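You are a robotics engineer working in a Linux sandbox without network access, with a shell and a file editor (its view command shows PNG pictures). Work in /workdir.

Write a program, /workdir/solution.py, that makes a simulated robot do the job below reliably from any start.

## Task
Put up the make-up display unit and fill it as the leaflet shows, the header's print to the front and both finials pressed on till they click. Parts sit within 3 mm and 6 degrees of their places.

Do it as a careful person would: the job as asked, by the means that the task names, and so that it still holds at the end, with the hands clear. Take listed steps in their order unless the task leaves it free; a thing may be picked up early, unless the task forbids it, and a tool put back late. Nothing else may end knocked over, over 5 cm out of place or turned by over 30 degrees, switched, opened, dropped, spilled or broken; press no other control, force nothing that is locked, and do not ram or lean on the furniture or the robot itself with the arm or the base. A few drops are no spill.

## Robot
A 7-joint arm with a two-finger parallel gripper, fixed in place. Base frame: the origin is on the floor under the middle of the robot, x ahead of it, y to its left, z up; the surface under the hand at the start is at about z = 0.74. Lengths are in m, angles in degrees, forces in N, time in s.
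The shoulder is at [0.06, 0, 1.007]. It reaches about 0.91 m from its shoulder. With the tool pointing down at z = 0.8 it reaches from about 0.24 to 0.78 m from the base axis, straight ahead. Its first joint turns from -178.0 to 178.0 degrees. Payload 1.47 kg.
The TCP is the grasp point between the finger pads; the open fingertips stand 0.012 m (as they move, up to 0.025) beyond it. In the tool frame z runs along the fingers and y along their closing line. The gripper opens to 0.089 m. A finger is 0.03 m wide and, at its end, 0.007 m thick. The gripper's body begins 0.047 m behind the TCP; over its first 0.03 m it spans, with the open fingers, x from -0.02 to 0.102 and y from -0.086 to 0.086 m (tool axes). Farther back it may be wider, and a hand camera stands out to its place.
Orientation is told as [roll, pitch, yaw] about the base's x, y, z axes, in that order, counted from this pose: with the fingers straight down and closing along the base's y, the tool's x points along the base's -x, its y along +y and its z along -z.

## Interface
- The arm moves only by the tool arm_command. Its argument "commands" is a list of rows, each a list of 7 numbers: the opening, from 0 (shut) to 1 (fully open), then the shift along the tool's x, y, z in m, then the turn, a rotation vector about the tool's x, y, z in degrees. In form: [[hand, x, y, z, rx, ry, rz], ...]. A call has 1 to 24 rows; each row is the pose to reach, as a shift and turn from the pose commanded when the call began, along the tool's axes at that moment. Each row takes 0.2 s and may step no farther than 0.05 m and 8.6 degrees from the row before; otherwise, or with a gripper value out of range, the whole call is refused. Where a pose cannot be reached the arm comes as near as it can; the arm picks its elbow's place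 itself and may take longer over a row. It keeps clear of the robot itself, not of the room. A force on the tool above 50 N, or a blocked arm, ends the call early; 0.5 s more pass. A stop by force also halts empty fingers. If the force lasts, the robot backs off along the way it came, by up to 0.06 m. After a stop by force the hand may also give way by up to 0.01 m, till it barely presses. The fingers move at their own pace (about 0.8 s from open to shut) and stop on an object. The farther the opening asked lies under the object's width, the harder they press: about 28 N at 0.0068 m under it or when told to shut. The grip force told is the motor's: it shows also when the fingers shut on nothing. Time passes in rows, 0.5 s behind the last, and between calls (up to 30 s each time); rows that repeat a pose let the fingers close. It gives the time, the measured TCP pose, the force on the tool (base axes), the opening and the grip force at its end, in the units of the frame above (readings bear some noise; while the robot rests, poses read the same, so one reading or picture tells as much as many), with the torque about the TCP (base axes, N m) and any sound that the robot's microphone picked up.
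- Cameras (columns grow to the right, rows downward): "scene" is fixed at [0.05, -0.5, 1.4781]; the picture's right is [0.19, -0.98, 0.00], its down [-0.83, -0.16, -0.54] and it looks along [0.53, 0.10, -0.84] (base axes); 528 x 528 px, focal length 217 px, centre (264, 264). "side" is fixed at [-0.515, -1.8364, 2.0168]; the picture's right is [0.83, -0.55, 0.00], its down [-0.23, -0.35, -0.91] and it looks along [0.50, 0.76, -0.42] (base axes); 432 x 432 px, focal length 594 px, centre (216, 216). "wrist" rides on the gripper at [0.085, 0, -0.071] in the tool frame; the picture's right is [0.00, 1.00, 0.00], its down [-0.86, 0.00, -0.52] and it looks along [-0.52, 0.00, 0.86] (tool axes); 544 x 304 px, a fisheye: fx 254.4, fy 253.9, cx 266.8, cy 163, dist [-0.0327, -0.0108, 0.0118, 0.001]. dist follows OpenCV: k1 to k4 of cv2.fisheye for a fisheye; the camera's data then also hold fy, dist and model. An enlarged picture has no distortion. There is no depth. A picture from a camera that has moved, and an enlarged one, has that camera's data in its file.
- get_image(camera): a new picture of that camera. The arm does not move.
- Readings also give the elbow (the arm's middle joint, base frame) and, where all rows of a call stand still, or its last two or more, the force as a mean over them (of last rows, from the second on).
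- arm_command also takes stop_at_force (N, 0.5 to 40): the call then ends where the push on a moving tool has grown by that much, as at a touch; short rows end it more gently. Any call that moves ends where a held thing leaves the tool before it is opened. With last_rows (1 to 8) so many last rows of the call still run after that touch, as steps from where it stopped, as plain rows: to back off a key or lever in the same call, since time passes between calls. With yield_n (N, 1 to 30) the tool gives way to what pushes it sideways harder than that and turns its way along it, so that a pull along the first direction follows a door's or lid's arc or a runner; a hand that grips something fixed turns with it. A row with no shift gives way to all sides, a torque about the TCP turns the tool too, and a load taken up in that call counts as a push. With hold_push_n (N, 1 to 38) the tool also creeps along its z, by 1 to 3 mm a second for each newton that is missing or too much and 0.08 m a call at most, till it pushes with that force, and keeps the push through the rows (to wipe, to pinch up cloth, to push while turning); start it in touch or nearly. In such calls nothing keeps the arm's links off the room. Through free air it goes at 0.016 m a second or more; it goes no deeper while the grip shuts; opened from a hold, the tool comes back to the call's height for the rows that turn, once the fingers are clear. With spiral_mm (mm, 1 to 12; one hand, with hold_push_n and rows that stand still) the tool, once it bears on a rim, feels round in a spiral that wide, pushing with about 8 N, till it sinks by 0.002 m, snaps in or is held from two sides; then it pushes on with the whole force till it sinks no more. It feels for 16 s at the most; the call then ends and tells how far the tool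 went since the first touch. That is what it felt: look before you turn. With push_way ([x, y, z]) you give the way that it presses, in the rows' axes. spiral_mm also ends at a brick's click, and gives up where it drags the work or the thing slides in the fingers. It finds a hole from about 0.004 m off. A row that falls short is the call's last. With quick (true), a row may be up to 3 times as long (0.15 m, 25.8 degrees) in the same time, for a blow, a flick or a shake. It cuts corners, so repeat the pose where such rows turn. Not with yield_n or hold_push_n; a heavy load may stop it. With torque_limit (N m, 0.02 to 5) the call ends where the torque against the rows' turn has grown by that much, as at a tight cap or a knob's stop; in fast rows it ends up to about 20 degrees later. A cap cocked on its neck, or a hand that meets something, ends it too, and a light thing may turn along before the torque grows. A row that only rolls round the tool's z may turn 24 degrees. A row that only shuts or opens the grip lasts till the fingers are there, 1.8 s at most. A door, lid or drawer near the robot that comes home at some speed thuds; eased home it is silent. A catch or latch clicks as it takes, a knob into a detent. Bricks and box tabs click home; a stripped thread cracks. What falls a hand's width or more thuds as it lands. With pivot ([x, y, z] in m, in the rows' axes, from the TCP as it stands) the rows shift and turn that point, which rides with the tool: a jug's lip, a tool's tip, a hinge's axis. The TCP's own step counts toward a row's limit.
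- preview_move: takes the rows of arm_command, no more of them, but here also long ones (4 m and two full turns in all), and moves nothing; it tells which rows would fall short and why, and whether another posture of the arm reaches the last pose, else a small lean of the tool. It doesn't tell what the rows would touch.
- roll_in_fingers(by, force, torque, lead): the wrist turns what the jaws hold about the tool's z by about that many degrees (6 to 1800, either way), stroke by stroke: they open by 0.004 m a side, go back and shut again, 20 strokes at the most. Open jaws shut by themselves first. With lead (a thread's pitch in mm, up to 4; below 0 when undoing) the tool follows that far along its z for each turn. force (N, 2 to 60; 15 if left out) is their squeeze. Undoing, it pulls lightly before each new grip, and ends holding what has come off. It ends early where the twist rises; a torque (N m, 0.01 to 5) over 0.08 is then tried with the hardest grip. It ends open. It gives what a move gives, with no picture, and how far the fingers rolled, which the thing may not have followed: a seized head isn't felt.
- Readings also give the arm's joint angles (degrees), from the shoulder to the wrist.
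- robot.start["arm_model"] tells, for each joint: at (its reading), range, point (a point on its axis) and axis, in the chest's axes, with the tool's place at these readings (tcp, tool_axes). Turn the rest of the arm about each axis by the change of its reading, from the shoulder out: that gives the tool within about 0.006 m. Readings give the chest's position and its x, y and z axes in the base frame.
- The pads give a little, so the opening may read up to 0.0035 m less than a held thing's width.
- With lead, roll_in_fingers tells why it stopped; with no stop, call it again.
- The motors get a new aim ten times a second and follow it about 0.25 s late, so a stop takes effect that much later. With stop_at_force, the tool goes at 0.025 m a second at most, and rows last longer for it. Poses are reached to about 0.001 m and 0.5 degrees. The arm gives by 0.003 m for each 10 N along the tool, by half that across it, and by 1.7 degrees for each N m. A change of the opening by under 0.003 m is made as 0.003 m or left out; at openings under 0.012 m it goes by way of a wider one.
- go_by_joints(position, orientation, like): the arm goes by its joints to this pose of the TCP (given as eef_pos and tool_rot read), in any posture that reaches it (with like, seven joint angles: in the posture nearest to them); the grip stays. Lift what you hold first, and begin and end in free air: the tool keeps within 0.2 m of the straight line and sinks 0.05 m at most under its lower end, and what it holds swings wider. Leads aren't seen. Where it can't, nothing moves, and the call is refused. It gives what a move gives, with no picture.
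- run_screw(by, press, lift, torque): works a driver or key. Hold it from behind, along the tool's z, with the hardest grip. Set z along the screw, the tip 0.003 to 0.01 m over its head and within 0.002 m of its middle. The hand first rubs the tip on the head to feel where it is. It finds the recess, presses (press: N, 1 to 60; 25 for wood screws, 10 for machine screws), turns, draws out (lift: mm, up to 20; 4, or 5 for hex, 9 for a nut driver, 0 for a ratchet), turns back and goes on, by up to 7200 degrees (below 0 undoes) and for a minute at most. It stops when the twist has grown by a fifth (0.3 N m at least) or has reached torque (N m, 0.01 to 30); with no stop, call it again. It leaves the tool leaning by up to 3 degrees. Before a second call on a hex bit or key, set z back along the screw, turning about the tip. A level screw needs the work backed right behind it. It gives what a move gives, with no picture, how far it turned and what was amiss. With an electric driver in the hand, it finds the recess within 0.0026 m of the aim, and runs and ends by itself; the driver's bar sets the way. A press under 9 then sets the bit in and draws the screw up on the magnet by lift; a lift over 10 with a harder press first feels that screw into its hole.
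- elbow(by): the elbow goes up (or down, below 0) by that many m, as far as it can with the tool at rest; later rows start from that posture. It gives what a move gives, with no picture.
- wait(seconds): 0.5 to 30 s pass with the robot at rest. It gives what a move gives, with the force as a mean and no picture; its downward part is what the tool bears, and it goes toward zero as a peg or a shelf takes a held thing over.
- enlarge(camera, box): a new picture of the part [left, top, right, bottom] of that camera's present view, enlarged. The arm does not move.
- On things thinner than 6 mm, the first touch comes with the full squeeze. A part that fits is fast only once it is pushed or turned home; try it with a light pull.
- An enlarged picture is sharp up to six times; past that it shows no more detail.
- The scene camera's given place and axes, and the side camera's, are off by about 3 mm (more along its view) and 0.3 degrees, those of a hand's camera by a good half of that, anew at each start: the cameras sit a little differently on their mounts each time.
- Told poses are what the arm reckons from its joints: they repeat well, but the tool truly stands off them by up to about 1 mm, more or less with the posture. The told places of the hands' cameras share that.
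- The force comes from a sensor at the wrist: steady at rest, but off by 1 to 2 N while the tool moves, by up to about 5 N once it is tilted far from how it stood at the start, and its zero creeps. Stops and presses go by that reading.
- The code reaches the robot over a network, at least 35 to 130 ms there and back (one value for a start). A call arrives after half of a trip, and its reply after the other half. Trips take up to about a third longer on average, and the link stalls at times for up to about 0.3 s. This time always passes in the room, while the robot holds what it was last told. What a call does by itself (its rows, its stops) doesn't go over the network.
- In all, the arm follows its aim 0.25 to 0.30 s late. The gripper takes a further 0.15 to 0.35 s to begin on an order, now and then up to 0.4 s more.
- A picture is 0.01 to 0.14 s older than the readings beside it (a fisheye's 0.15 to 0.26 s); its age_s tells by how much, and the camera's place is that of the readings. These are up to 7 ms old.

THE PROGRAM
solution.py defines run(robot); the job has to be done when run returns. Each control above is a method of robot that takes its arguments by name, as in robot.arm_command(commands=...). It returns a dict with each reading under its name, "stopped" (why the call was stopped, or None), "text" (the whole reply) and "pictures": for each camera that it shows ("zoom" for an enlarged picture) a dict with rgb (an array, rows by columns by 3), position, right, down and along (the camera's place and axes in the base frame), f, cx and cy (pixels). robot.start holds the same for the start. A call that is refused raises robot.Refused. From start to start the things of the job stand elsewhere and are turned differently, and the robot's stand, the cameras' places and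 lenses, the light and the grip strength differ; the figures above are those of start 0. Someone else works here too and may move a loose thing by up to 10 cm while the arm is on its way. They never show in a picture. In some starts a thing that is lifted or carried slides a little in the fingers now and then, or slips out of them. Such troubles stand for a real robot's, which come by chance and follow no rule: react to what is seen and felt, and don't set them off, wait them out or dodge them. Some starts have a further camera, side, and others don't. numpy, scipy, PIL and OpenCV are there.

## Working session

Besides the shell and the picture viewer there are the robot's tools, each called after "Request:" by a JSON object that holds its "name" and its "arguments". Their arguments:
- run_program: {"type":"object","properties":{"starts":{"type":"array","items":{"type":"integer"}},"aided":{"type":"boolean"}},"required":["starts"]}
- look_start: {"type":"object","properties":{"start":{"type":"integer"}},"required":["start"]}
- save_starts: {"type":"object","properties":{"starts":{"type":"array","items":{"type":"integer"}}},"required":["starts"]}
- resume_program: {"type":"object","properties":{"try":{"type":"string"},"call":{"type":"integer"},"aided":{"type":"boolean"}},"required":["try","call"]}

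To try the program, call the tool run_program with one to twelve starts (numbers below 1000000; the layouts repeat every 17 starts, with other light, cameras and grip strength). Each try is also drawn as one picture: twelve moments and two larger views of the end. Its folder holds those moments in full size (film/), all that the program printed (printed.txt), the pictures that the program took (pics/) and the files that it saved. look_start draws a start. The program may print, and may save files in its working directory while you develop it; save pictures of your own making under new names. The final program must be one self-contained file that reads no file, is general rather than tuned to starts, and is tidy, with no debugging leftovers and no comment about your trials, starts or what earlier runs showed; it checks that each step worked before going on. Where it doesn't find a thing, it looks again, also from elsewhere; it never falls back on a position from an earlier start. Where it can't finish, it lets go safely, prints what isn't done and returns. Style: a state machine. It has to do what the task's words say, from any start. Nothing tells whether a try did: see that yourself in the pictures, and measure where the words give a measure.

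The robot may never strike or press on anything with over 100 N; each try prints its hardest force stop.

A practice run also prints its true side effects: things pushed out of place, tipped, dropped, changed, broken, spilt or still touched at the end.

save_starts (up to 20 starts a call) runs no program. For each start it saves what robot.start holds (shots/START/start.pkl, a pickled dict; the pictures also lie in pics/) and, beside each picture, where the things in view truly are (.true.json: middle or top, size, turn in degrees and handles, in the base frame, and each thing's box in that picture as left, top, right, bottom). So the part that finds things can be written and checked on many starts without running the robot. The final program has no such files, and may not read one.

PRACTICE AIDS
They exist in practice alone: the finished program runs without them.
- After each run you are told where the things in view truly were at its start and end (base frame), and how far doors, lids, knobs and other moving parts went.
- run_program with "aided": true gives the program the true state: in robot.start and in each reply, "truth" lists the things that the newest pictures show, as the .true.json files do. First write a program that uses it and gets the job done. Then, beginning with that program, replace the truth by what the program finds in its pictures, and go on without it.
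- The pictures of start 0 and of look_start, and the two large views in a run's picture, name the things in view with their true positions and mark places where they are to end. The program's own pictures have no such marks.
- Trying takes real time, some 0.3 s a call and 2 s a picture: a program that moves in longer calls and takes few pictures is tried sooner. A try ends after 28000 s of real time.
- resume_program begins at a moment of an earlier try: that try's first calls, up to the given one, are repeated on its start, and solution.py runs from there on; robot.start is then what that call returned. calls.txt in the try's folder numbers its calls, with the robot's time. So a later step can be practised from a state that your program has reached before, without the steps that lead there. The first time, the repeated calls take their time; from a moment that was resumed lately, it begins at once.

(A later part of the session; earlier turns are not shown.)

Request:
{"name": "run_program", "arguments": {"starts": [0,1,2,3,4,5,6,7,8], "aided": true}}

```text
start 0: the program ran to its end; ended at 32 s after 29 calls; force stops 0; side effects: none; picture: runs/007_start0/film.png
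truly, at the start (base frame, m): tester unit base middle [0.548, -0.119, 0.763], turned -90.0 degrees; lipstick rail middle [0.617, 0.318, 0.764], turned 66.0 degrees; beige tester lipstick middle [0.444, 0.26, 0.785], turned 124.0 degrees; pink tester lipstick middle [0.585, 0.185, 0.785], turned 177.0 degrees; orange tester lipstick middle [0.518, 0.307, 0.785], turned -139.0 degrees; red tester lipstick middle [0.539, 0.21, 0.785], turned -128.0 degrees; purple tester lipstick middle [0.462, 0.144, 0.785], turned 50.0 degrees; brown tester lipstick middle [0.592, 0.112, 0.785], turned 152.0 degrees; pink shadow pot middle [0.425, -0.375, 0.757], turned 96.0 degrees; gold shadow pot middle [0.483, -0.292, 0.76], turned 172.0 degrees; teal shadow pot middle [0.396, -0.493, 0.752], turned -161.0 degrees; purple shadow pot middle [0.487, -0.38, 0.76], turned -89.0 degrees; light foundation bottle middle [0.613, -0.452, 0.792], turned 150.0 degrees; dark foundation bottle middle [0.54, -0.398, 0.792], turned 50.0 degrees; grooved post middle [0.576, -0.313, 0.818], turned -89.0 degrees; grooved post middle [0.579, -0.513, 0.818], turned -89.0 degrees
truly, at the end (base frame, m): tester unit base middle [0.548, -0.119, 0.763], turned -90.0 degrees; lipstick rail middle [0.617, 0.318, 0.764], turned 66.0 degrees; beige tester lipstick middle [0.444, 0.26, 0.785], turned 124.0 degrees; pink tester lipstick middle [0.585, 0.185, 0.785], turned 177.0 degrees; orange tester lipstick middle [0.518, 0.307, 0.785], turned -139.0 degrees; red tester lipstick middle [0.539, 0.21, 0.785], turned -128.0 degrees; purple tester lipstick middle [0.462, 0.144, 0.785], turned 50.0 degrees; brown tester lipstick middle [0.592, 0.112, 0.785], turned 152.0 degrees; pink shadow pot middle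 [0.425, -0.375, 0.757], turned 96.0 degrees; gold shadow pot middle [0.483, -0.292, 0.76], turned 172.0 degrees; teal shadow pot middle [0.396, -0.493, 0.752], turned -161.0 degrees; purple shadow pot middle [0.487, -0.38, 0.76], turned -89.0 degrees; light foundation bottle middle [0.613, -0.452, 0.792], turned 150.0 degrees; dark foundation bottle middle [0.54, -0.398, 0.792], turned 50.0 degrees; grooved post middle [0.576, -0.313, 0.818], turned -89.0 degrees; grooved post middle [0.579, -0.513, 0.818], turned -89.0 degrees

start 1: the program ran to its end; ended at 29 s after 29 calls; force stops 0; side effects: none; picture: runs/007_start1/film.png
truly, at the start (base frame, m): tester unit base middle [0.582, -0.07, 0.763], turned -90.0 degrees; lipstick rail middle [0.484, 0.293, 0.764], turned -15.0 degrees; beige tester lipstick middle [0.646, 0.115, 0.785], turned 52.0 degrees; pink tester lipstick middle [0.705, 0.271, 0.785], turned 42.0 degrees; orange tester lipstick middle [0.655, 0.163, 0.785], turned -27.0 degrees; red tester lipstick middle [0.692, 0.221, 0.785], turned 93.0 degrees; purple tester lipstick middle [0.662, 0.351, 0.785], turned 13.0 degrees; brown tester lipstick middle [0.493, 0.183, 0.785], turned -49.0 degrees; pink shadow pot middle [0.523, -0.355, 0.76], turned -166.0 degrees; gold shadow pot middle [0.552, -0.26, 0.76], turned 36.0 degrees; teal shadow pot middle [0.458, -0.468, 0.758], turned 176.0 degrees; purple shadow pot middle [0.64, -0.321, 0.76], turned -88.0 degrees; light foundation bottle middle [0.419, -0.272, 0.754], turned -90.0 degrees; dark foundation bottle middle [0.438, -0.377, 0.784], turned 92.0 degrees; grooved post middle [0.607, -0.26, 0.818], turned -90.0 degrees; grooved post middle [0.607,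 -0.46, 0.818], turned -90.0 degrees
truly, at the end (base frame, m): tester unit base middle [0.582, -0.07, 0.763], turned -90.0 degrees; lipstick rail middle [0.484, 0.293, 0.764], turned -15.0 degrees; beige tester lipstick middle [0.646, 0.115, 0.785], turned 52.0 degrees; pink tester lipstick middle [0.705, 0.271, 0.785], turned 42.0 degrees; orange tester lipstick middle [0.655, 0.163, 0.785], turned -27.0 degrees; red tester lipstick middle [0.692, 0.221, 0.785], turned 93.0 degrees; purple tester lipstick middle [0.662, 0.351, 0.785], turned 13.0 degrees; brown tester lipstick middle [0.493, 0.183, 0.785], turned -49.0 degrees; pink shadow pot middle [0.523, -0.355, 0.76], turned -166.0 degrees; gold shadow pot middle [0.552, -0.26, 0.76], turned 36.0 degrees; teal shadow pot middle [0.458, -0.468, 0.758], turned 176.0 degrees; purple shadow pot middle [0.64, -0.321, 0.76], turned -88.0 degrees; light foundation bottle middle [0.419, -0.272, 0.754], turned -90.0 degrees; dark foundation bottle middle [0.438, -0.377, 0.784], turned 92.0 degrees; grooved post middle [0.607, -0.26, 0.818], turned -90.0 degrees; grooved post middle [0.607, -0.46, 0.818], turned -90.0 degrees

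start 2: the program ran to its end; ended at 30 s after 29 calls; force stops 0; side effects: none; picture: runs/007_start2/film.png
truly, at the start (base frame, m): tester unit base middle [0.532, -0.12, 0.763], turned -90.0 degrees; lipstick rail middle [0.407, 0.247, 0.763], turned -127.0 degrees; beige tester lipstick middle [0.695, 0.143, 0.749], turned -66.0 degrees; pink tester lipstick middle [0.532, 0.221, 0.785], turned -18.0 degrees; orange tester lipstick middle [0.649, 0.319, 0.785], turned -164.0 degrees; red tester lipstick middle [0.52, 0.303, 0.785], turned -177.0 degrees; purple tester lipstick middle [0.574, 0.287, 0.785], turned 45.0 degrees; brown tester lipstick middle [0.503, 0.269, 0.785], turned -25.0 degrees; pink shadow pot middle [0.387, -0.333, 0.752], turned -24.0 degrees; gold shadow pot middle [0.456, -0.309, 0.76], turned 112.0 degrees; teal shadow pot middle [0.49, -0.52, 0.76], turned -87.0 degrees; purple shadow pot middle [0.483, -0.385, 0.76], turned -87.0 degrees; light foundation bottle middle [0.58, -0.391, 0.792], turned 78.0 degrees; dark foundation bottle middle [0.473, -0.445, 0.792], turned -59.0 degrees; grooved post middle [0.569, -0.314, 0.818], turned -87.0 degrees; grooved post middle [0.58, -0.514, 0.818], turned -87.0 degrees
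truly, at the end (base frame, m): tester unit base middle [0.532, -0.12, 0.763], turned -90.0 degrees; lipstick rail middle [0.407, 0.247, 0.763], turned -127.0 degrees; beige tester lipstick middle [0.695, 0.143, 0.749], turned -66.0 degrees; pink tester lipstick middle [0.532, 0.221, 0.785], turned -18.0 degrees; orange tester lipstick middle [0.649, 0.319, 0.785], turned -164.0 degrees; red tester lipstick middle [0.52, 0.303, 0.785], turned -177.0 degrees; purple tester lipstick middle [0.574, 0.287, 0.785], turned 45.0 degrees; brown tester lipstick middle [0.503, 0.269, 0.785], turned -25.0 degrees; pink shadow pot middle [0.387, -0.333, 0.752], turned -24.0 degrees; gold shadow pot middle [0.456, -0.309, 0.76], turned 112.0 degrees; teal shadow pot middle [0.49, -0.52, 0.76], turned -87.0 degrees; purple shadow pot middle [0.483, -0.385, 0.76], turned -87.0 degrees; light foundation bottle middle [0.58, -0.391, 0.792], turned 78.0 degrees; dark foundation bottle middle [0.473, -0.445, 0.792], turned -59.0 degrees; grooved post middle [0.569, -0.314, 0.818], turned -87.0 degrees; grooved post middle [0.58, -0.514, 0.818], turned -87.0 degrees

start 3: the program ran to its end; ended at 31 s after 29 calls; force stops 0; side effects: none; picture: runs/007_start3/film.png
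truly, at the start (base frame, m): tester unit base middle [0.669, -0.029, 0.763], turned -90.0 degrees; lipstick rail middle [0.527, 0.272, 0.764], turned -145.0 degrees; beige tester lipstick middle [0.609, 0.402, 0.785], turned 71.0 degrees; pink tester lipstick middle [0.657, 0.328, 0.785], turned -141.0 degrees; orange tester lipstick middle [0.659, 0.17, 0.785], turned 6.0 degrees; red tester lipstick middle [0.458, 0.417, 0.749], turned -99.0 degrees; purple tester lipstick middle [0.686, 0.28, 0.785], turned 82.0 degrees; brown tester lipstick middle [0.696, 0.396, 0.785], turned 62.0 degrees; pink shadow pot middle [0.643, -0.295, 0.76], turned 9.0 degrees; gold shadow pot middle [0.519, -0.202, 0.76], turned 120.0 degrees; teal shadow pot middle [0.508, -0.392, 0.758], turned -90.0 degrees; purple shadow pot middle [0.567, -0.276, 0.76], turned -90.0 degrees; light foundation bottle middle [0.619, -0.353, 0.792], turned -35.0 degrees; dark foundation bottle middle [0.589, -0.223, 0.792], turned 116.0 degrees; grooved post middle [0.657, -0.21, 0.818], turned -90.0 degrees; grooved post middle [0.657, -0.41, 0.818], turned -90.0 degrees
truly, at the end (base frame, m): tester unit base middle [0.669, -0.029, 0.763], turned -90.0 degrees; lipstick rail middle [0.527, 0.272, 0.764], turned -145.0 degrees; beige tester lipstick middle [0.609, 0.402, 0.785], turned 71.0 degrees; pink tester lipstick middle [0.657, 0.328, 0.785], turned -141.0 degrees; orange tester lipstick middle [0.659, 0.17, 0.785], turned 6.0 degrees; red tester lipstick middle [0.458, 0.417, 0.749], turned -99.0 degrees; purple tester lipstick middle [0.686, 0.28, 0.785], turned 82.0 degrees; brown tester lipstick middle [0.696, 0.396, 0.785], turned 62.0 degrees; pink shadow pot middle [0.643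, -0.295, 0.76], turned 9.0 degrees; gold shadow pot middle [0.519, -0.202, 0.76], turned 120.0 degrees; teal shadow pot middle [0.508, -0.392, 0.758], turned -90.0 degrees; purple shadow pot middle [0.567, -0.276, 0.76], turned -90.0 degrees; light foundation bottle middle [0.619, -0.353, 0.792], turned -35.0 degrees; dark foundation bottle middle [0.589, -0.223, 0.792], turned 116.0 degrees; grooved post middle [0.657, -0.21, 0.818], turned -90.0 degrees; grooved post middle [0.657, -0.41, 0.818], turned -90.0 degrees

start 4: the program ran to its end; ended at 30 s after 29 calls; force stops 0; side effects: none; picture: runs/007_start4/film.png
truly, at the start (base frame, m): tester unit base middle [0.435, -0.079, 0.763], turned 5.0 degrees; lipstick rail middle [0.371, 0.23, 0.764], turned 135.0 degrees; beige tester lipstick middle [0.512, 0.258, 0.785], turned -129.0 degrees; pink tester lipstick middle [0.557, 0.101, 0.785], turned -33.0 degrees; orange tester lipstick middle [0.512, 0.213, 0.785], turned -37.0 degrees; red tester lipstick middle [0.507, 0.098, 0.785], turned 32.0 degrees; purple tester lipstick middle [0.633, 0.278, 0.751], turned -118.0 degrees; brown tester lipstick middle [0.566, 0.426, 0.749], turned -1.0 degrees; pink shadow pot middle [0.356, -0.435, 0.758], turned 124.0 degrees; gold shadow pot middle [0.432, -0.241, 0.76], turned -44.0 degrees; teal shadow pot middle [0.438, -0.466, 0.76], turned -177.0 degrees; purple shadow pot middle [0.368, -0.342, 0.76], turned 9.0 degrees; light foundation bottle middle [0.421, -0.348, 0.792], turned 91.0 degrees; dark foundation bottle middle [0.546, -0.272, 0.792], turned -3.0 degrees; grooved post middle [0.507, -0.26, 0.818], turned -90.0 degrees; grooved post middle [0.507, -0.46,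 0.818], turned -90.0 degrees
truly, at the end (base frame, m): tester unit base middle [0.435, -0.079, 0.763], turned 5.0 degrees; lipstick rail middle [0.371, 0.23, 0.764], turned 135.0 degrees; beige tester lipstick middle [0.512, 0.258, 0.785], turned -129.0 degrees; pink tester lipstick middle [0.557, 0.101, 0.785], turned -33.0 degrees; orange tester lipstick middle [0.512, 0.213, 0.785], turned -37.0 degrees; red tester lipstick middle [0.507, 0.098, 0.785], turned 32.0 degrees; purple tester lipstick middle [0.633, 0.278, 0.751], turned -118.0 degrees; brown tester lipstick middle [0.566, 0.426, 0.749], turned -1.0 degrees; pink shadow pot middle [0.356, -0.435, 0.758], turned 124.0 degrees; gold shadow pot middle [0.432, -0.241, 0.76], turned -44.0 degrees; teal shadow pot middle [0.438, -0.466, 0.76], turned -177.0 degrees; purple shadow pot middle [0.368, -0.342, 0.76], turned 9.0 degrees; light foundation bottle middle [0.421, -0.348, 0.792], turned 91.0 degrees; dark foundation bottle middle [0.546, -0.272, 0.792], turned -3.0 degrees; grooved post middle [0.507, -0.26, 0.818], turned -90.0 degrees; grooved post middle [0.507, -0.46, 0.818], turned -90.0 degrees

start 5: the program ran to its end; ended at 29 s after 29 calls; force stops 0; side effects: none; picture: runs/007_start5/film.png
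truly, at the start (base frame, m): tester unit base middle [0.54, -0.069, 0.763], turned -93.0 degrees; lipstick rail middle [0.468, 0.338, 0.764], turned 95.0 degrees; beige tester lipstick middle [0.607, 0.099, 0.785], turned -11.0 degrees; pink tester lipstick middle [0.532, 0.103, 0.785], turned -175.0 degrees; orange tester lipstick middle [0.348, 0.173, 0.749], turned 9.0 degrees; red tester lipstick middle [0.672, 0.347, 0.768], turned -81.0 degrees; purple tester lipstick middle [0.663, 0.257, 0.777], turned 128.0 degrees; brown tester lipstick middle [0.577, 0.134, 0.785], turned -2.0 degrees; pink shadow pot middle [0.39, -0.345, 0.752], turned -155.0 degrees; gold shadow pot middle [0.512, -0.256, 0.76], turned 162.0 degrees; teal shadow pot middle [0.525, -0.394, 0.76], turned 176.0 degrees; purple shadow pot middle [0.509, -0.321, 0.76], turned 180.0 degrees; light foundation bottle middle [0.453, -0.316, 0.792], turned 150.0 degrees; dark foundation bottle middle [0.59, -0.334, 0.792], turned -11.0 degrees; grooved post middle [0.557, -0.26, 0.818], turned -90.0 degrees; grooved post middle [0.557, -0.46, 0.818], turned -90.0 degrees
truly, at the end (base frame, m): tester unit base middle [0.54, -0.069, 0.763], turned -93.0 degrees; lipstick rail middle [0.468, 0.338, 0.764], turned 95.0 degrees; beige tester lipstick middle [0.607, 0.099, 0.785], turned -11.0 degrees; pink tester lipstick middle [0.532, 0.103, 0.785], turned -175.0 degrees; orange tester lipstick middle [0.348, 0.173, 0.749], turned 9.0 degrees; red tester lipstick middle [0.672, 0.347, 0.768], turned -81.0 degrees; purple tester lipstick middle [0.663, 0.257, 0.777], turned 128.0 degrees; brown tester lipstick middle [0.577, 0.134, 0.785], turned -2.0 degrees; pink shadow pot middle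 [0.39, -0.345, 0.752], turned -155.0 degrees; gold shadow pot middle [0.512, -0.256, 0.76], turned 162.0 degrees; teal shadow pot middle [0.525, -0.394, 0.76], turned 176.0 degrees; purple shadow pot middle [0.509, -0.321, 0.76], turned 180.0 degrees; light foundation bottle middle [0.453, -0.316, 0.792], turned 150.0 degrees; dark foundation bottle middle [0.59, -0.334, 0.792], turned -11.0 degrees; grooved post middle [0.557, -0.26, 0.818], turned -90.0 degrees; grooved post middle [0.557, -0.46, 0.818], turned -90.0 degrees

start 6: the program ran to its end; ended at 29 s after 29 calls; force stops 0; side effects: none; picture: runs/007_start6/film.png
truly, at the start (base frame, m): tester unit base middle [0.602, -0.102, 0.763], turned -2.0 degrees; lipstick rail middle [0.492, 0.154, 0.764], turned -8.0 degrees; beige tester lipstick middle [0.57, 0.313, 0.785], turned 162.0 degrees; pink tester lipstick middle [0.693, 0.13, 0.785], turned -121.0 degrees; orange tester lipstick middle [0.71, 0.248, 0.777], turned 149.0 degrees; red tester lipstick middle [0.61, 0.276, 0.785], turned 90.0 degrees; purple tester lipstick middle [0.705, 0.035, 0.749], turned 97.0 degrees; brown tester lipstick middle [0.562, 0.262, 0.785], turned 54.0 degrees; pink shadow pot middle [0.533, -0.457, 0.76], turned -84.0 degrees; gold shadow pot middle [0.5, -0.306, 0.76], turned 95.0 degrees; teal shadow pot middle [0.478, -0.503, 0.758], turned -176.0 degrees; purple shadow pot middle [0.47, -0.436, 0.758], turned 88.0 degrees; light foundation bottle middle [0.64, -0.377, 0.792], turned -117.0 degrees; dark foundation bottle middle [0.574, -0.515, 0.792], turned 77.0 degrees; grooved post middle [0.608, -0.314, 0.818], turned -84.0 degrees; grooved post middle [0.629, -0.513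, 0.818], turned -84.0 degrees
truly, at the end (base frame, m): tester unit base middle [0.602, -0.102, 0.763], turned -2.0 degrees; lipstick rail middle [0.492, 0.154, 0.764], turned -8.0 degrees; beige tester lipstick middle [0.57, 0.313, 0.785], turned 162.0 degrees; pink tester lipstick middle [0.693, 0.13, 0.785], turned -121.0 degrees; orange tester lipstick middle [0.71, 0.248, 0.777], turned 149.0 degrees; red tester lipstick middle [0.61, 0.276, 0.785], turned 90.0 degrees; purple tester lipstick middle [0.705, 0.035, 0.749], turned 97.0 degrees; brown tester lipstick middle [0.562, 0.262, 0.785], turned 54.0 degrees; pink shadow pot middle [0.533, -0.457, 0.76], turned -84.0 degrees; gold shadow pot middle [0.5, -0.306, 0.76], turned 95.0 degrees; teal shadow pot middle [0.478, -0.503, 0.758], turned -176.0 degrees; purple shadow pot middle [0.47, -0.436, 0.758], turned 88.0 degrees; light foundation bottle middle [0.64, -0.377, 0.792], turned -117.0 degrees; dark foundation bottle middle [0.574, -0.515, 0.792], turned 77.0 degrees; grooved post middle [0.608, -0.314, 0.818], turned -84.0 degrees; grooved post middle [0.629, -0.513, 0.818], turned -84.0 degrees

start 7: the program ran to its end; ended at 30 s after 29 calls; force stops 0; side effects: none; picture: runs/007_start7/film.png
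truly, at the start (base frame, m): tester unit base middle [0.582, 0.03, 0.763], turned -90.0 degrees; lipstick rail middle [0.522, 0.35, 0.764], turned -92.0 degrees; beige tester lipstick middle [0.645, 0.469, 0.777], turned -180.0 degrees; pink tester lipstick middle [0.435, 0.378, 0.749], turned -25.0 degrees; orange tester lipstick middle [0.696, 0.438, 0.785], turned -139.0 degrees; red tester lipstick middle [0.455, 0.292, 0.777], turned -89.0 degrees; purple tester lipstick middle [0.566, 0.217, 0.785], turned -86.0 degrees; brown tester lipstick middle [0.637, 0.376, 0.785], turned 16.0 degrees; pink shadow pot middle [0.479, -0.247, 0.76], turned -176.0 degrees; gold shadow pot middle [0.457, -0.146, 0.758], turned 39.0 degrees; teal shadow pot middle [0.517, -0.362, 0.76], turned -90.0 degrees; purple shadow pot middle [0.608, -0.221, 0.76], turned -110.0 degrees; light foundation bottle middle [0.548, -0.28, 0.792], turned -116.0 degrees; dark foundation bottle middle [0.412, -0.311, 0.754], turned -90.0 degrees; grooved post middle [0.607, -0.16, 0.818], turned -90.0 degrees; grooved post middle [0.607, -0.36, 0.818], turned -90.0 degrees
truly, at the end (base frame, m): tester unit base middle [0.582, 0.03, 0.763], turned -90.0 degrees; lipstick rail middle [0.522, 0.35, 0.764], turned -92.0 degrees; beige tester lipstick middle [0.645, 0.469, 0.777], turned -180.0 degrees; pink tester lipstick middle [0.435, 0.378, 0.749], turned -25.0 degrees; orange tester lipstick middle [0.696, 0.438, 0.785], turned -139.0 degrees; red tester lipstick middle [0.455, 0.292, 0.777], turned -89.0 degrees; purple tester lipstick middle [0.566, 0.217, 0.785], turned -86.0 degrees; brown tester lipstick middle [0.637, 0.376, 0.785], turned 16.0 degrees; pink shadow pot middle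 [0.479, -0.247, 0.76], turned -176.0 degrees; gold shadow pot middle [0.457, -0.146, 0.758], turned 39.0 degrees; teal shadow pot middle [0.517, -0.362, 0.76], turned -90.0 degrees; purple shadow pot middle [0.608, -0.221, 0.76], turned -110.0 degrees; light foundation bottle middle [0.548, -0.28, 0.792], turned -116.0 degrees; dark foundation bottle middle [0.412, -0.311, 0.754], turned -90.0 degrees; grooved post middle [0.607, -0.16, 0.818], turned -90.0 degrees; grooved post middle [0.607, -0.36, 0.818], turned -90.0 degrees

start 8: the program ran to its end; ended at 30 s after 29 calls; force stops 0; side effects: none; picture: runs/007_start8/film.png
truly, at the start (base frame, m): tester unit base middle [0.632, -0.02, 0.763], turned -90.0 degrees; lipstick rail middle [0.551, 0.308, 0.764], turned -94.0 degrees; beige tester lipstick middle [0.798, 0.328, 0.754], turned -101.0 degrees; pink tester lipstick middle [0.465, 0.426, 0.749], turned 152.0 degrees; orange tester lipstick middle [0.464, 0.296, 0.749], turned -95.0 degrees; red tester lipstick middle [0.665, 0.228, 0.785], turned 58.0 degrees; purple tester lipstick middle [0.732, 0.231, 0.785], turned -174.0 degrees; brown tester lipstick middle [0.618, 0.255, 0.785], turned 133.0 degrees; pink shadow pot middle [0.492, -0.33, 0.752], turned -37.0 degrees; gold shadow pot middle [0.567, -0.208, 0.76], turned -90.0 degrees; teal shadow pot middle [0.526, -0.4, 0.76], turned -12.0 degrees; purple shadow pot middle [0.567, -0.276, 0.76], turned -90.0 degrees; light foundation bottle middle [0.593, -0.352, 0.792], turned -98.0 degrees; dark foundation bottle middle [0.658, -0.306, 0.792], turned 105.0 degrees; grooved post middle [0.657, -0.21, 0.818], turned -90.0 degrees; grooved post middle [0.657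, -0.41, 0.818], turned -90.0 degrees
truly, at the end (base frame, m): tester unit base middle [0.632, -0.02, 0.763], turned -90.0 degrees; lipstick rail middle [0.551, 0.308, 0.764], turned -94.0 degrees; beige tester lipstick middle [0.798, 0.328, 0.754], turned -101.0 degrees; pink tester lipstick middle [0.465, 0.426, 0.749], turned 152.0 degrees; orange tester lipstick middle [0.464, 0.296, 0.749], turned -95.0 degrees; red tester lipstick middle [0.665, 0.228, 0.785], turned 58.0 degrees; purple tester lipstick middle [0.732, 0.231, 0.785], turned -174.0 degrees; brown tester lipstick middle [0.618, 0.255, 0.785], turned 133.0 degrees; pink shadow pot middle [0.492, -0.33, 0.752], turned -37.0 degrees; gold shadow pot middle [0.567, -0.208, 0.76], turned -90.0 degrees; teal shadow pot middle [0.526, -0.4, 0.76], turned -12.0 degrees; purple shadow pot middle [0.567, -0.276, 0.76], turned -90.0 degrees; light foundation bottle middle [0.593, -0.352, 0.792], turned -98.0 degrees; dark foundation bottle middle [0.658, -0.306, 0.792], turned 105.0 degrees; grooved post middle [0.657, -0.21, 0.818], turned -90.0 degrees; grooved post middle [0.657, -0.41, 0.818], turned -90.0 degrees
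```

Request:
{"name": "run_program", "arguments": {"starts": [9,10,11,12,13,14,15,16], "aided": true}}

```text
start 9: the program ran to its end; ended at 30 s after 29 calls; force stops 0; side effects: none; picture: runs/008_start9/film.png
truly, at the start (base frame, m): tester unit base middle [0.532, 0.03, 0.763], turned -90.0 degrees; lipstick rail middle [0.379, 0.296, 0.756], turned 86.0 degrees; beige tester lipstick middle [0.529, 0.378, 0.785], turned -43.0 degrees; pink tester lipstick middle [0.587, 0.322, 0.785], turned 141.0 degrees; orange tester lipstick middle [0.594, 0.507, 0.749], turned -5.0 degrees; red tester lipstick middle [0.583, 0.221, 0.785], turned -148.0 degrees; purple tester lipstick middle [0.576, 0.38, 0.785], turned 112.0 degrees; brown tester lipstick middle [0.661, 0.319, 0.777], turned 102.0 degrees; pink shadow pot middle [0.409, -0.347, 0.757], turned -161.0 degrees; gold shadow pot middle [0.463, -0.167, 0.76], turned -87.0 degrees; teal shadow pot middle [0.589, -0.241, 0.76], turned 147.0 degrees; purple shadow pot middle [0.493, -0.218, 0.76], turned -93.0 degrees; light foundation bottle middle [0.554, -0.311, 0.792], turned 103.0 degrees; dark foundation bottle middle [0.477, -0.312, 0.792], turned -162.0 degrees; grooved post middle [0.553, -0.165, 0.818], turned -87.0 degrees; grooved post middle [0.563, -0.365, 0.818], turned -87.0 degrees
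truly, at the end (base frame, m): tester unit base middle [0.532, 0.03, 0.763], turned -90.0 degrees; lipstick rail middle [0.379, 0.296, 0.756], turned 86.0 degrees; beige tester lipstick middle [0.529, 0.378, 0.785], turned -43.0 degrees; pink tester lipstick middle [0.587, 0.322, 0.785], turned 141.0 degrees; orange tester lipstick middle [0.594, 0.507, 0.749], turned -5.0 degrees; red tester lipstick middle [0.583, 0.221, 0.785], turned -148.0 degrees; purple tester lipstick middle [0.576, 0.38, 0.785], turned 112.0 degrees; brown tester lipstick middle [0.661, 0.319, 0.777], turned 102.0 degrees; pink shadow pot middle [0.409, -0.347, 0.757], turned -161.0 degrees; gold shadow pot middle [0.463, -0.167, 0.76], turned -87.0 degrees; teal shadow pot middle [0.589, -0.241, 0.76], turned 147.0 degrees; purple shadow pot middle [0.493, -0.218, 0.76], turned -93.0 degrees; light foundation bottle middle [0.554, -0.311, 0.792], turned 103.0 degrees; dark foundation bottle middle [0.477, -0.312, 0.792], turned -162.0 degrees; grooved post middle [0.553, -0.165, 0.818], turned -87.0 degrees; grooved post middle [0.563, -0.365, 0.818], turned -87.0 degrees

start 10: the program ran to its end; ended at 31 s after 29 calls; force stops 0; side effects: none; picture: runs/008_start10/film.png
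truly, at the start (base frame, m): tester unit base middle [0.578, -0.018, 0.763], turned -91.0 degrees; lipstick rail middle [0.476, 0.389, 0.764], turned 70.0 degrees; beige tester lipstick middle [0.477, 0.198, 0.785], turned -158.0 degrees; pink tester lipstick middle [0.647, 0.226, 0.785], turned 10.0 degrees; orange tester lipstick middle [0.562, 0.302, 0.785], turned 144.0 degrees; red tester lipstick middle [0.616, 0.368, 0.785], turned 119.0 degrees; purple tester lipstick middle [0.637, 0.161, 0.785], turned 51.0 degrees; brown tester lipstick middle [0.578, 0.442, 0.777], turned 115.0 degrees; pink shadow pot middle [0.571, -0.371, 0.76], turned 87.0 degrees; gold shadow pot middle [0.533, -0.199, 0.76], turned -12.0 degrees; teal shadow pot middle [0.5, -0.405, 0.76], turned -113.0 degrees; purple shadow pot middle [0.442, -0.329, 0.752], turned 106.0 degrees; light foundation bottle middle [0.664, -0.342, 0.792], turned 60.0 degrees; dark foundation bottle middle [0.607, -0.285, 0.792], turned -12.0 degrees; grooved post middle [0.636, -0.218, 0.818], turned -94.0 degrees; grooved post middle [0.624, -0.418, 0.818], turned -94.0 degrees
truly, at the end (base frame, m): tester unit base middle [0.578, -0.018, 0.763], turned -91.0 degrees; lipstick rail middle [0.476, 0.389, 0.764], turned 70.0 degrees; beige tester lipstick middle [0.477, 0.198, 0.785], turned -158.0 degrees; pink tester lipstick middle [0.647, 0.226, 0.785], turned 10.0 degrees; orange tester lipstick middle [0.562, 0.302, 0.785], turned 144.0 degrees; red tester lipstick middle [0.616, 0.368, 0.785], turned 119.0 degrees; purple tester lipstick middle [0.637, 0.161, 0.785], turned 51.0 degrees; brown tester lipstick middle [0.578, 0.442, 0.777], turned 115.0 degrees; pink shadow pot middle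 [0.571, -0.371, 0.76], turned 87.0 degrees; gold shadow pot middle [0.533, -0.199, 0.76], turned -12.0 degrees; teal shadow pot middle [0.5, -0.405, 0.76], turned -113.0 degrees; purple shadow pot middle [0.442, -0.329, 0.752], turned 106.0 degrees; light foundation bottle middle [0.664, -0.342, 0.792], turned 60.0 degrees; dark foundation bottle middle [0.607, -0.285, 0.792], turned -12.0 degrees; grooved post middle [0.636, -0.218, 0.818], turned -94.0 degrees; grooved post middle [0.624, -0.418, 0.818], turned -94.0 degrees

start 11: the program ran to its end; ended at 29 s after 29 calls; force stops 0; side effects: none; picture: runs/008_start11/film.png
truly, at the start (base frame, m): tester unit base middle [0.489, -0.071, 0.763], turned -88.0 degrees; lipstick rail middle [0.378, 0.278, 0.764], turned -96.0 degrees; beige tester lipstick middle [0.431, 0.185, 0.785], turned 70.0 degrees; pink tester lipstick middle [0.61, 0.369, 0.777], turned 99.0 degrees; orange tester lipstick middle [0.551, 0.226, 0.785], turned 91.0 degrees; red tester lipstick middle [0.469, 0.41, 0.749], turned 74.0 degrees; purple tester lipstick middle [0.653, 0.208, 0.749], turned -74.0 degrees; brown tester lipstick middle [0.596, 0.262, 0.785], turned -62.0 degrees; pink shadow pot middle [0.384, -0.454, 0.76], turned 75.0 degrees; gold shadow pot middle [0.418, -0.242, 0.76], turned -179.0 degrees; teal shadow pot middle [0.336, -0.375, 0.752], turned 53.0 degrees; purple shadow pot middle [0.485, -0.397, 0.76], turned -2.0 degrees; light foundation bottle middle [0.314, -0.293, 0.754], turned -90.0 degrees; dark foundation bottle middle [0.478, -0.318, 0.792], turned -74.0 degrees; grooved post middle [0.507, -0.26, 0.818], turned -90.0 degrees; grooved post middle [0.507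, -0.46, 0.818], turned -90.0 degrees
truly, at the end (base frame, m): tester unit base middle [0.489, -0.071, 0.763], turned -88.0 degrees; lipstick rail middle [0.378, 0.278, 0.764], turned -96.0 degrees; beige tester lipstick middle [0.431, 0.185, 0.785], turned 70.0 degrees; pink tester lipstick middle [0.61, 0.369, 0.777], turned 99.0 degrees; orange tester lipstick middle [0.551, 0.226, 0.785], turned 91.0 degrees; red tester lipstick middle [0.469, 0.41, 0.749], turned 74.0 degrees; purple tester lipstick middle [0.653, 0.208, 0.749], turned -74.0 degrees; brown tester lipstick middle [0.596, 0.262, 0.785], turned -62.0 degrees; pink shadow pot middle [0.384, -0.454, 0.76], turned 75.0 degrees; gold shadow pot middle [0.418, -0.242, 0.76], turned -179.0 degrees; teal shadow pot middle [0.336, -0.375, 0.752], turned 53.0 degrees; purple shadow pot middle [0.485, -0.397, 0.76], turned -2.0 degrees; light foundation bottle middle [0.314, -0.293, 0.754], turned -90.0 degrees; dark foundation bottle middle [0.478, -0.318, 0.792], turned -74.0 degrees; grooved post middle [0.507, -0.26, 0.818], turned -90.0 degrees; grooved post middle [0.507, -0.46, 0.818], turned -90.0 degrees

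start 12: the program ran to its end; ended at 29 s after 29 calls; force stops 0; side effects: none; picture: runs/008_start12/film.png
truly, at the start (base frame, m): tester unit base middle [0.482, -0.12, 0.763], turned -90.0 degrees; lipstick rail middle [0.359, 0.286, 0.764], turned 125.0 degrees; beige tester lipstick middle [0.391, 0.125, 0.785], turned 139.0 degrees; pink tester lipstick middle [0.549, 0.201, 0.785], turned -117.0 degrees; orange tester lipstick middle [0.551, 0.158, 0.785], turned -82.0 degrees; red tester lipstick middle [0.45, 0.212, 0.785], turned 124.0 degrees; purple tester lipstick middle [0.566, 0.288, 0.785], turned 138.0 degrees; brown tester lipstick middle [0.413, 0.172, 0.785], turned -63.0 degrees; pink shadow pot middle [0.38, -0.432, 0.76], turned -25.0 degrees; gold shadow pot middle [0.425, -0.309, 0.76], turned -93.0 degrees; teal shadow pot middle [0.477, -0.448, 0.76], turned -153.0 degrees; purple shadow pot middle [0.44, -0.518, 0.76], turned -106.0 degrees; light foundation bottle middle [0.315, -0.325, 0.754], turned 87.0 degrees; dark foundation bottle middle [0.527, -0.393, 0.792], turned -33.0 degrees; grooved post middle [0.515, -0.315, 0.818], turned -93.0 degrees; grooved post middle [0.505, -0.515, 0.818], turned -93.0 degrees
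truly, at the end (base frame, m): tester unit base middle [0.482, -0.12, 0.763], turned -90.0 degrees; lipstick rail middle [0.359, 0.286, 0.764], turned 125.0 degrees; beige tester lipstick middle [0.391, 0.125, 0.785], turned 139.0 degrees; pink tester lipstick middle [0.549, 0.201, 0.785], turned -117.0 degrees; orange tester lipstick middle [0.551, 0.158, 0.785], turned -82.0 degrees; red tester lipstick middle [0.45, 0.212, 0.785], turned 124.0 degrees; purple tester lipstick middle [0.566, 0.288, 0.785], turned 138.0 degrees; brown tester lipstick middle [0.413, 0.172, 0.785], turned -63.0 degrees; pink shadow pot middle [0.38, -0.432, 0.76], turned -25.0 degrees; gold shadow pot middle [0.425, -0.309, 0.76], turned -93.0 degrees; teal shadow pot middle [0.477, -0.448, 0.76], turned -153.0 degrees; purple shadow pot middle [0.44, -0.518, 0.76], turned -106.0 degrees; light foundation bottle middle [0.315, -0.325, 0.754], turned 87.0 degrees; dark foundation bottle middle [0.527, -0.393, 0.792], turned -33.0 degrees; grooved post middle [0.515, -0.315, 0.818], turned -93.0 degrees; grooved post middle [0.505, -0.515, 0.818], turned -93.0 degrees

start 13: the program ran to its end; ended at 31 s after 29 calls; force stops 0; side effects: none; picture: runs/008_start13/film.png
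truly, at the start (base frame, m): tester unit base middle [0.482, -0.07, 0.763], turned -90.0 degrees; lipstick rail middle [0.529, 0.227, 0.764], turned 1.0 degrees; beige tester lipstick middle [0.58, 0.103, 0.785], turned -39.0 degrees; pink tester lipstick middle [0.376, 0.242, 0.785], turned 10.0 degrees; orange tester lipstick middle [0.422, 0.369, 0.777], turned 100.0 degrees; red tester lipstick middle [0.541, 0.108, 0.785], turned 147.0 degrees; purple tester lipstick middle [0.317, 0.164, 0.749], turned 4.0 degrees; brown tester lipstick middle [0.635, 0.162, 0.749], turned 10.0 degrees; pink shadow pot middle [0.379, -0.404, 0.758], turned 87.0 degrees; gold shadow pot middle [0.602, -0.507, 0.758], turned -153.0 degrees; teal shadow pot middle [0.436, -0.463, 0.76], turned -91.0 degrees; purple shadow pot middle [0.449, -0.379, 0.76], turned 163.0 degrees; light foundation bottle middle [0.554, -0.327, 0.792], turned 5.0 degrees; dark foundation bottle middle [0.353, -0.314, 0.784], turned -163.0 degrees; grooved post middle [0.528, -0.262, 0.818], turned -91.0 degrees; grooved post middle [0.526, -0.462, 0.818], turned -91.0 degrees
truly, at the end (base frame, m): tester unit base middle [0.482, -0.07, 0.763], turned -90.0 degrees; lipstick rail middle [0.529, 0.227, 0.764], turned 1.0 degrees; beige tester lipstick middle [0.58, 0.103, 0.785], turned -39.0 degrees; pink tester lipstick middle [0.376, 0.242, 0.785], turned 10.0 degrees; orange tester lipstick middle [0.422, 0.369, 0.777], turned 100.0 degrees; red tester lipstick middle [0.541, 0.108, 0.785], turned 147.0 degrees; purple tester lipstick middle [0.317, 0.164, 0.749], turned 4.0 degrees; brown tester lipstick middle [0.635, 0.162, 0.749], turned 10.0 degrees; pink shadow pot middle [0.379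, -0.404, 0.758], turned 87.0 degrees; gold shadow pot middle [0.602, -0.507, 0.758], turned -153.0 degrees; teal shadow pot middle [0.436, -0.463, 0.76], turned -91.0 degrees; purple shadow pot middle [0.449, -0.379, 0.76], turned 163.0 degrees; light foundation bottle middle [0.554, -0.327, 0.792], turned 5.0 degrees; dark foundation bottle middle [0.353, -0.314, 0.784], turned -163.0 degrees; grooved post middle [0.528, -0.262, 0.818], turned -91.0 degrees; grooved post middle [0.526, -0.462, 0.818], turned -91.0 degrees

start 14: the program ran to its end; ended at 29 s after 29 calls; force stops 0; side effects: none; picture: runs/008_start14/film.png
truly, at the start (base frame, m): tester unit base middle [0.532, -0.12, 0.763], turned -90.0 degrees; lipstick rail middle [0.562, 0.312, 0.764], turned -48.0 degrees; beige tester lipstick middle [0.696, 0.057, 0.749], turned 21.0 degrees; pink tester lipstick middle [0.533, 0.163, 0.785], turned 115.0 degrees; orange tester lipstick middle [0.569, 0.117, 0.785], turned 134.0 degrees; red tester lipstick middle [0.658, 0.121, 0.785], turned -128.0 degrees; purple tester lipstick middle [0.476, 0.134, 0.785], turned -50.0 degrees; brown tester lipstick middle [0.661, 0.196, 0.785], turned 34.0 degrees; pink shadow pot middle [0.403, -0.324, 0.757], turned -22.0 degrees; gold shadow pot middle [0.463, -0.529, 0.76], turned 90.0 degrees; teal shadow pot middle [0.391, -0.506, 0.752], turned 109.0 degrees; purple shadow pot middle [0.498, -0.362, 0.76], turned 175.0 degrees; light foundation bottle middle [0.465, -0.435, 0.792], turned 28.0 degrees; dark foundation bottle middle [0.401, -0.381, 0.784], turned -136.0 degrees; grooved post middle [0.557, -0.31, 0.818], turned -90.0 degrees; grooved post middle [0.557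, -0.51, 0.818], turned -90.0 degrees
truly, at the end (base frame, m): tester unit base middle [0.532, -0.12, 0.763], turned -90.0 degrees; lipstick rail middle [0.562, 0.312, 0.764], turned -48.0 degrees; beige tester lipstick middle [0.696, 0.057, 0.749], turned 21.0 degrees; pink tester lipstick middle [0.533, 0.163, 0.785], turned 115.0 degrees; orange tester lipstick middle [0.569, 0.117, 0.785], turned 134.0 degrees; red tester lipstick middle [0.658, 0.121, 0.785], turned -128.0 degrees; purple tester lipstick middle [0.476, 0.134, 0.785], turned -50.0 degrees; brown tester lipstick middle [0.661, 0.196, 0.785], turned 34.0 degrees; pink shadow pot middle [0.403, -0.324, 0.757], turned -22.0 degrees; gold shadow pot middle [0.463, -0.529, 0.76], turned 90.0 degrees; teal shadow pot middle [0.391, -0.506, 0.752], turned 109.0 degrees; purple shadow pot middle [0.498, -0.362, 0.76], turned 175.0 degrees; light foundation bottle middle [0.465, -0.435, 0.792], turned 28.0 degrees; dark foundation bottle middle [0.401, -0.381, 0.784], turned -136.0 degrees; grooved post middle [0.557, -0.31, 0.818], turned -90.0 degrees; grooved post middle [0.557, -0.51, 0.818], turned -90.0 degrees

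start 15: the program ran to its end; ended at 29 s after 29 calls; force stops 0; side effects: none; picture: runs/008_start15/film.png
truly, at the start (base frame, m): tester unit base middle [0.482, -0.02, 0.763], turned -90.0 degrees; lipstick rail middle [0.355, 0.318, 0.762], turned 66.0 degrees; beige tester lipstick middle [0.466, 0.265, 0.785], turned 155.0 degrees; pink tester lipstick middle [0.594, 0.194, 0.785], turned -82.0 degrees; orange tester lipstick middle [0.586, 0.279, 0.785], turned -166.0 degrees; red tester lipstick middle [0.52, 0.165, 0.785], turned 48.0 degrees; purple tester lipstick middle [0.534, 0.208, 0.785], turned -82.0 degrees; brown tester lipstick middle [0.526, 0.325, 0.785], turned 125.0 degrees; pink shadow pot middle [0.357, -0.373, 0.758], turned -170.0 degrees; gold shadow pot middle [0.437, -0.196, 0.76], turned 158.0 degrees; teal shadow pot middle [0.339, -0.226, 0.752], turned 29.0 degrees; purple shadow pot middle [0.527, -0.293, 0.76], turned 87.0 degrees; light foundation bottle middle [0.442, -0.316, 0.792], turned 38.0 degrees; dark foundation bottle middle [0.319, -0.311, 0.754], turned -91.0 degrees; grooved post middle [0.507, -0.21, 0.818], turned -90.0 degrees; grooved post middle [0.507, -0.41, 0.818], turned -90.0 degrees
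truly, at the end (base frame, m): tester unit base middle [0.482, -0.02, 0.763], turned -90.0 degrees; lipstick rail middle [0.355, 0.318, 0.762], turned 66.0 degrees; beige tester lipstick middle [0.466, 0.265, 0.785], turned 155.0 degrees; pink tester lipstick middle [0.594, 0.194, 0.785], turned -82.0 degrees; orange tester lipstick middle [0.586, 0.279, 0.785], turned -166.0 degrees; red tester lipstick middle [0.52, 0.165, 0.785], turned 48.0 degrees; purple tester lipstick middle [0.534, 0.208, 0.785], turned -82.0 degrees; brown tester lipstick middle [0.526, 0.325, 0.785], turned 125.0 degrees; pink shadow pot middle [0.357, -0.373, 0.758], turned -170.0 degrees; gold shadow pot middle [0.437, -0.196, 0.76], turned 158.0 degrees; teal shadow pot middle [0.339, -0.226, 0.752], turned 29.0 degrees; purple shadow pot middle [0.527, -0.293, 0.76], turned 87.0 degrees; light foundation bottle middle [0.442, -0.316, 0.792], turned 38.0 degrees; dark foundation bottle middle [0.319, -0.311, 0.754], turned -91.0 degrees; grooved post middle [0.507, -0.21, 0.818], turned -90.0 degrees; grooved post middle [0.507, -0.41, 0.818], turned -90.0 degrees

start 16: the program ran to its end; ended at 31 s after 29 calls; force stops 0; side effects: none; picture: runs/008_start16/film.png
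truly, at the start (base frame, m): tester unit base middle [0.537, -0.12, 0.763], turned -91.0 degrees; lipstick rail middle [0.457, 0.201, 0.764], turned -92.0 degrees; beige tester lipstick middle [0.362, 0.104, 0.749], turned 110.0 degrees; pink tester lipstick middle [0.643, 0.044, 0.785], turned -148.0 degrees; orange tester lipstick middle [0.564, 0.364, 0.749], turned 13.0 degrees; red tester lipstick middle [0.363, 0.188, 0.749], turned 88.0 degrees; purple tester lipstick middle [0.505, 0.219, 0.785], turned 99.0 degrees; brown tester lipstick middle [0.626, 0.207, 0.785], turned 151.0 degrees; pink shadow pot middle [0.54, -0.458, 0.76], turned 61.0 degrees; gold shadow pot middle [0.482, -0.306, 0.76], turned -92.0 degrees; teal shadow pot middle [0.467, -0.477, 0.76], turned -177.0 degrees; purple shadow pot middle [0.419, -0.367, 0.757], turned 163.0 degrees; light foundation bottle middle [0.512, -0.378, 0.792], turned -23.0 degrees; dark foundation bottle middle [0.583, -0.402, 0.792], turned 158.0 degrees; grooved post middle [0.572, -0.31, 0.818], turned -92.0 degrees; grooved post middle [0.566, -0.51, 0.818], turned -92.0 degrees
truly, at the end (base frame, m): tester unit base middle [0.537, -0.12, 0.763], turned -91.0 degrees; lipstick rail middle [0.457, 0.201, 0.764], turned -92.0 degrees; beige tester lipstick middle [0.362, 0.104, 0.749], turned 110.0 degrees; pink tester lipstick middle [0.643, 0.044, 0.785], turned -148.0 degrees; orange tester lipstick middle [0.564, 0.364, 0.749], turned 13.0 degrees; red tester lipstick middle [0.363, 0.188, 0.749], turned 88.0 degrees; purple tester lipstick middle [0.505, 0.219, 0.785], turned 99.0 degrees; brown tester lipstick middle [0.626, 0.207, 0.785], turned 151.0 degrees; pink shadow pot middle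 [0.54, -0.458, 0.76], turned 61.0 degrees; gold shadow pot middle [0.482, -0.306, 0.76], turned -92.0 degrees; teal shadow pot middle [0.467, -0.477, 0.76], turned -177.0 degrees; purple shadow pot middle [0.419, -0.367, 0.757], turned 163.0 degrees; light foundation bottle middle [0.512, -0.378, 0.792], turned -23.0 degrees; dark foundation bottle middle [0.583, -0.402, 0.792], turned 158.0 degrees; grooved post middle [0.572, -0.31, 0.818], turned -92.0 degrees; grooved post middle [0.566, -0.51, 0.818], turned -92.0 degrees
```

```bash
cd /workdir && ls runs && python3 - <<'EOF'
import pickle,glob,numpy as np,cv2
ims=[]
for s in range(17):
    f=glob.glob(f'runs/00[78]_start{s}/out.pkl')[0]
    o=pickle.load(open(f,'rb'))[0]
    im=cv2.resize(o['leaf']['rgb'][60:420],None,fx=0.75,fy=0.75,interpolation=cv2.INTER_AREA).copy(); cv2.putText(im,str(s),(5,20),0,0.7,(255,0,0),2); ims.append(im)
ims+= [ims[0]*0]*3
cv2.imwrite('v/a.png',np.vstack([np.hstack(ims[i:i+4]) for i in range(0,20,4)])[...,::-1])
print(o['w0']['truth'][:2])
EOF
```

```text
002_start0
003_start0
004_start0
005_start4
005_start5
005_start8
006_start0
007_start0
007_start1
007_start2
007_start3
007_start4
007_start5
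007_start6
007_start7
007_start8
008_start10
008_start11
008_start12
008_start13
008_start14
008_start15
008_start16
008_start9
[{'name': 'tester unit base', 'centre': [0.537, -0.12, 0.763], 'size': [0.266, 0.19, 0.046], 'yaw': -91.0, 'tilt': 0, 'foot_top_z': [0.74, 0.786]}, {'name': 'lipstick rail', 'centre': [0.457, 0.201, 0.764], 'size': [0.175, 0.035, 0.032], 'yaw': -92.0, 'tilt': 0, 'foot_top_z': [0.748, 0.78]}]
```

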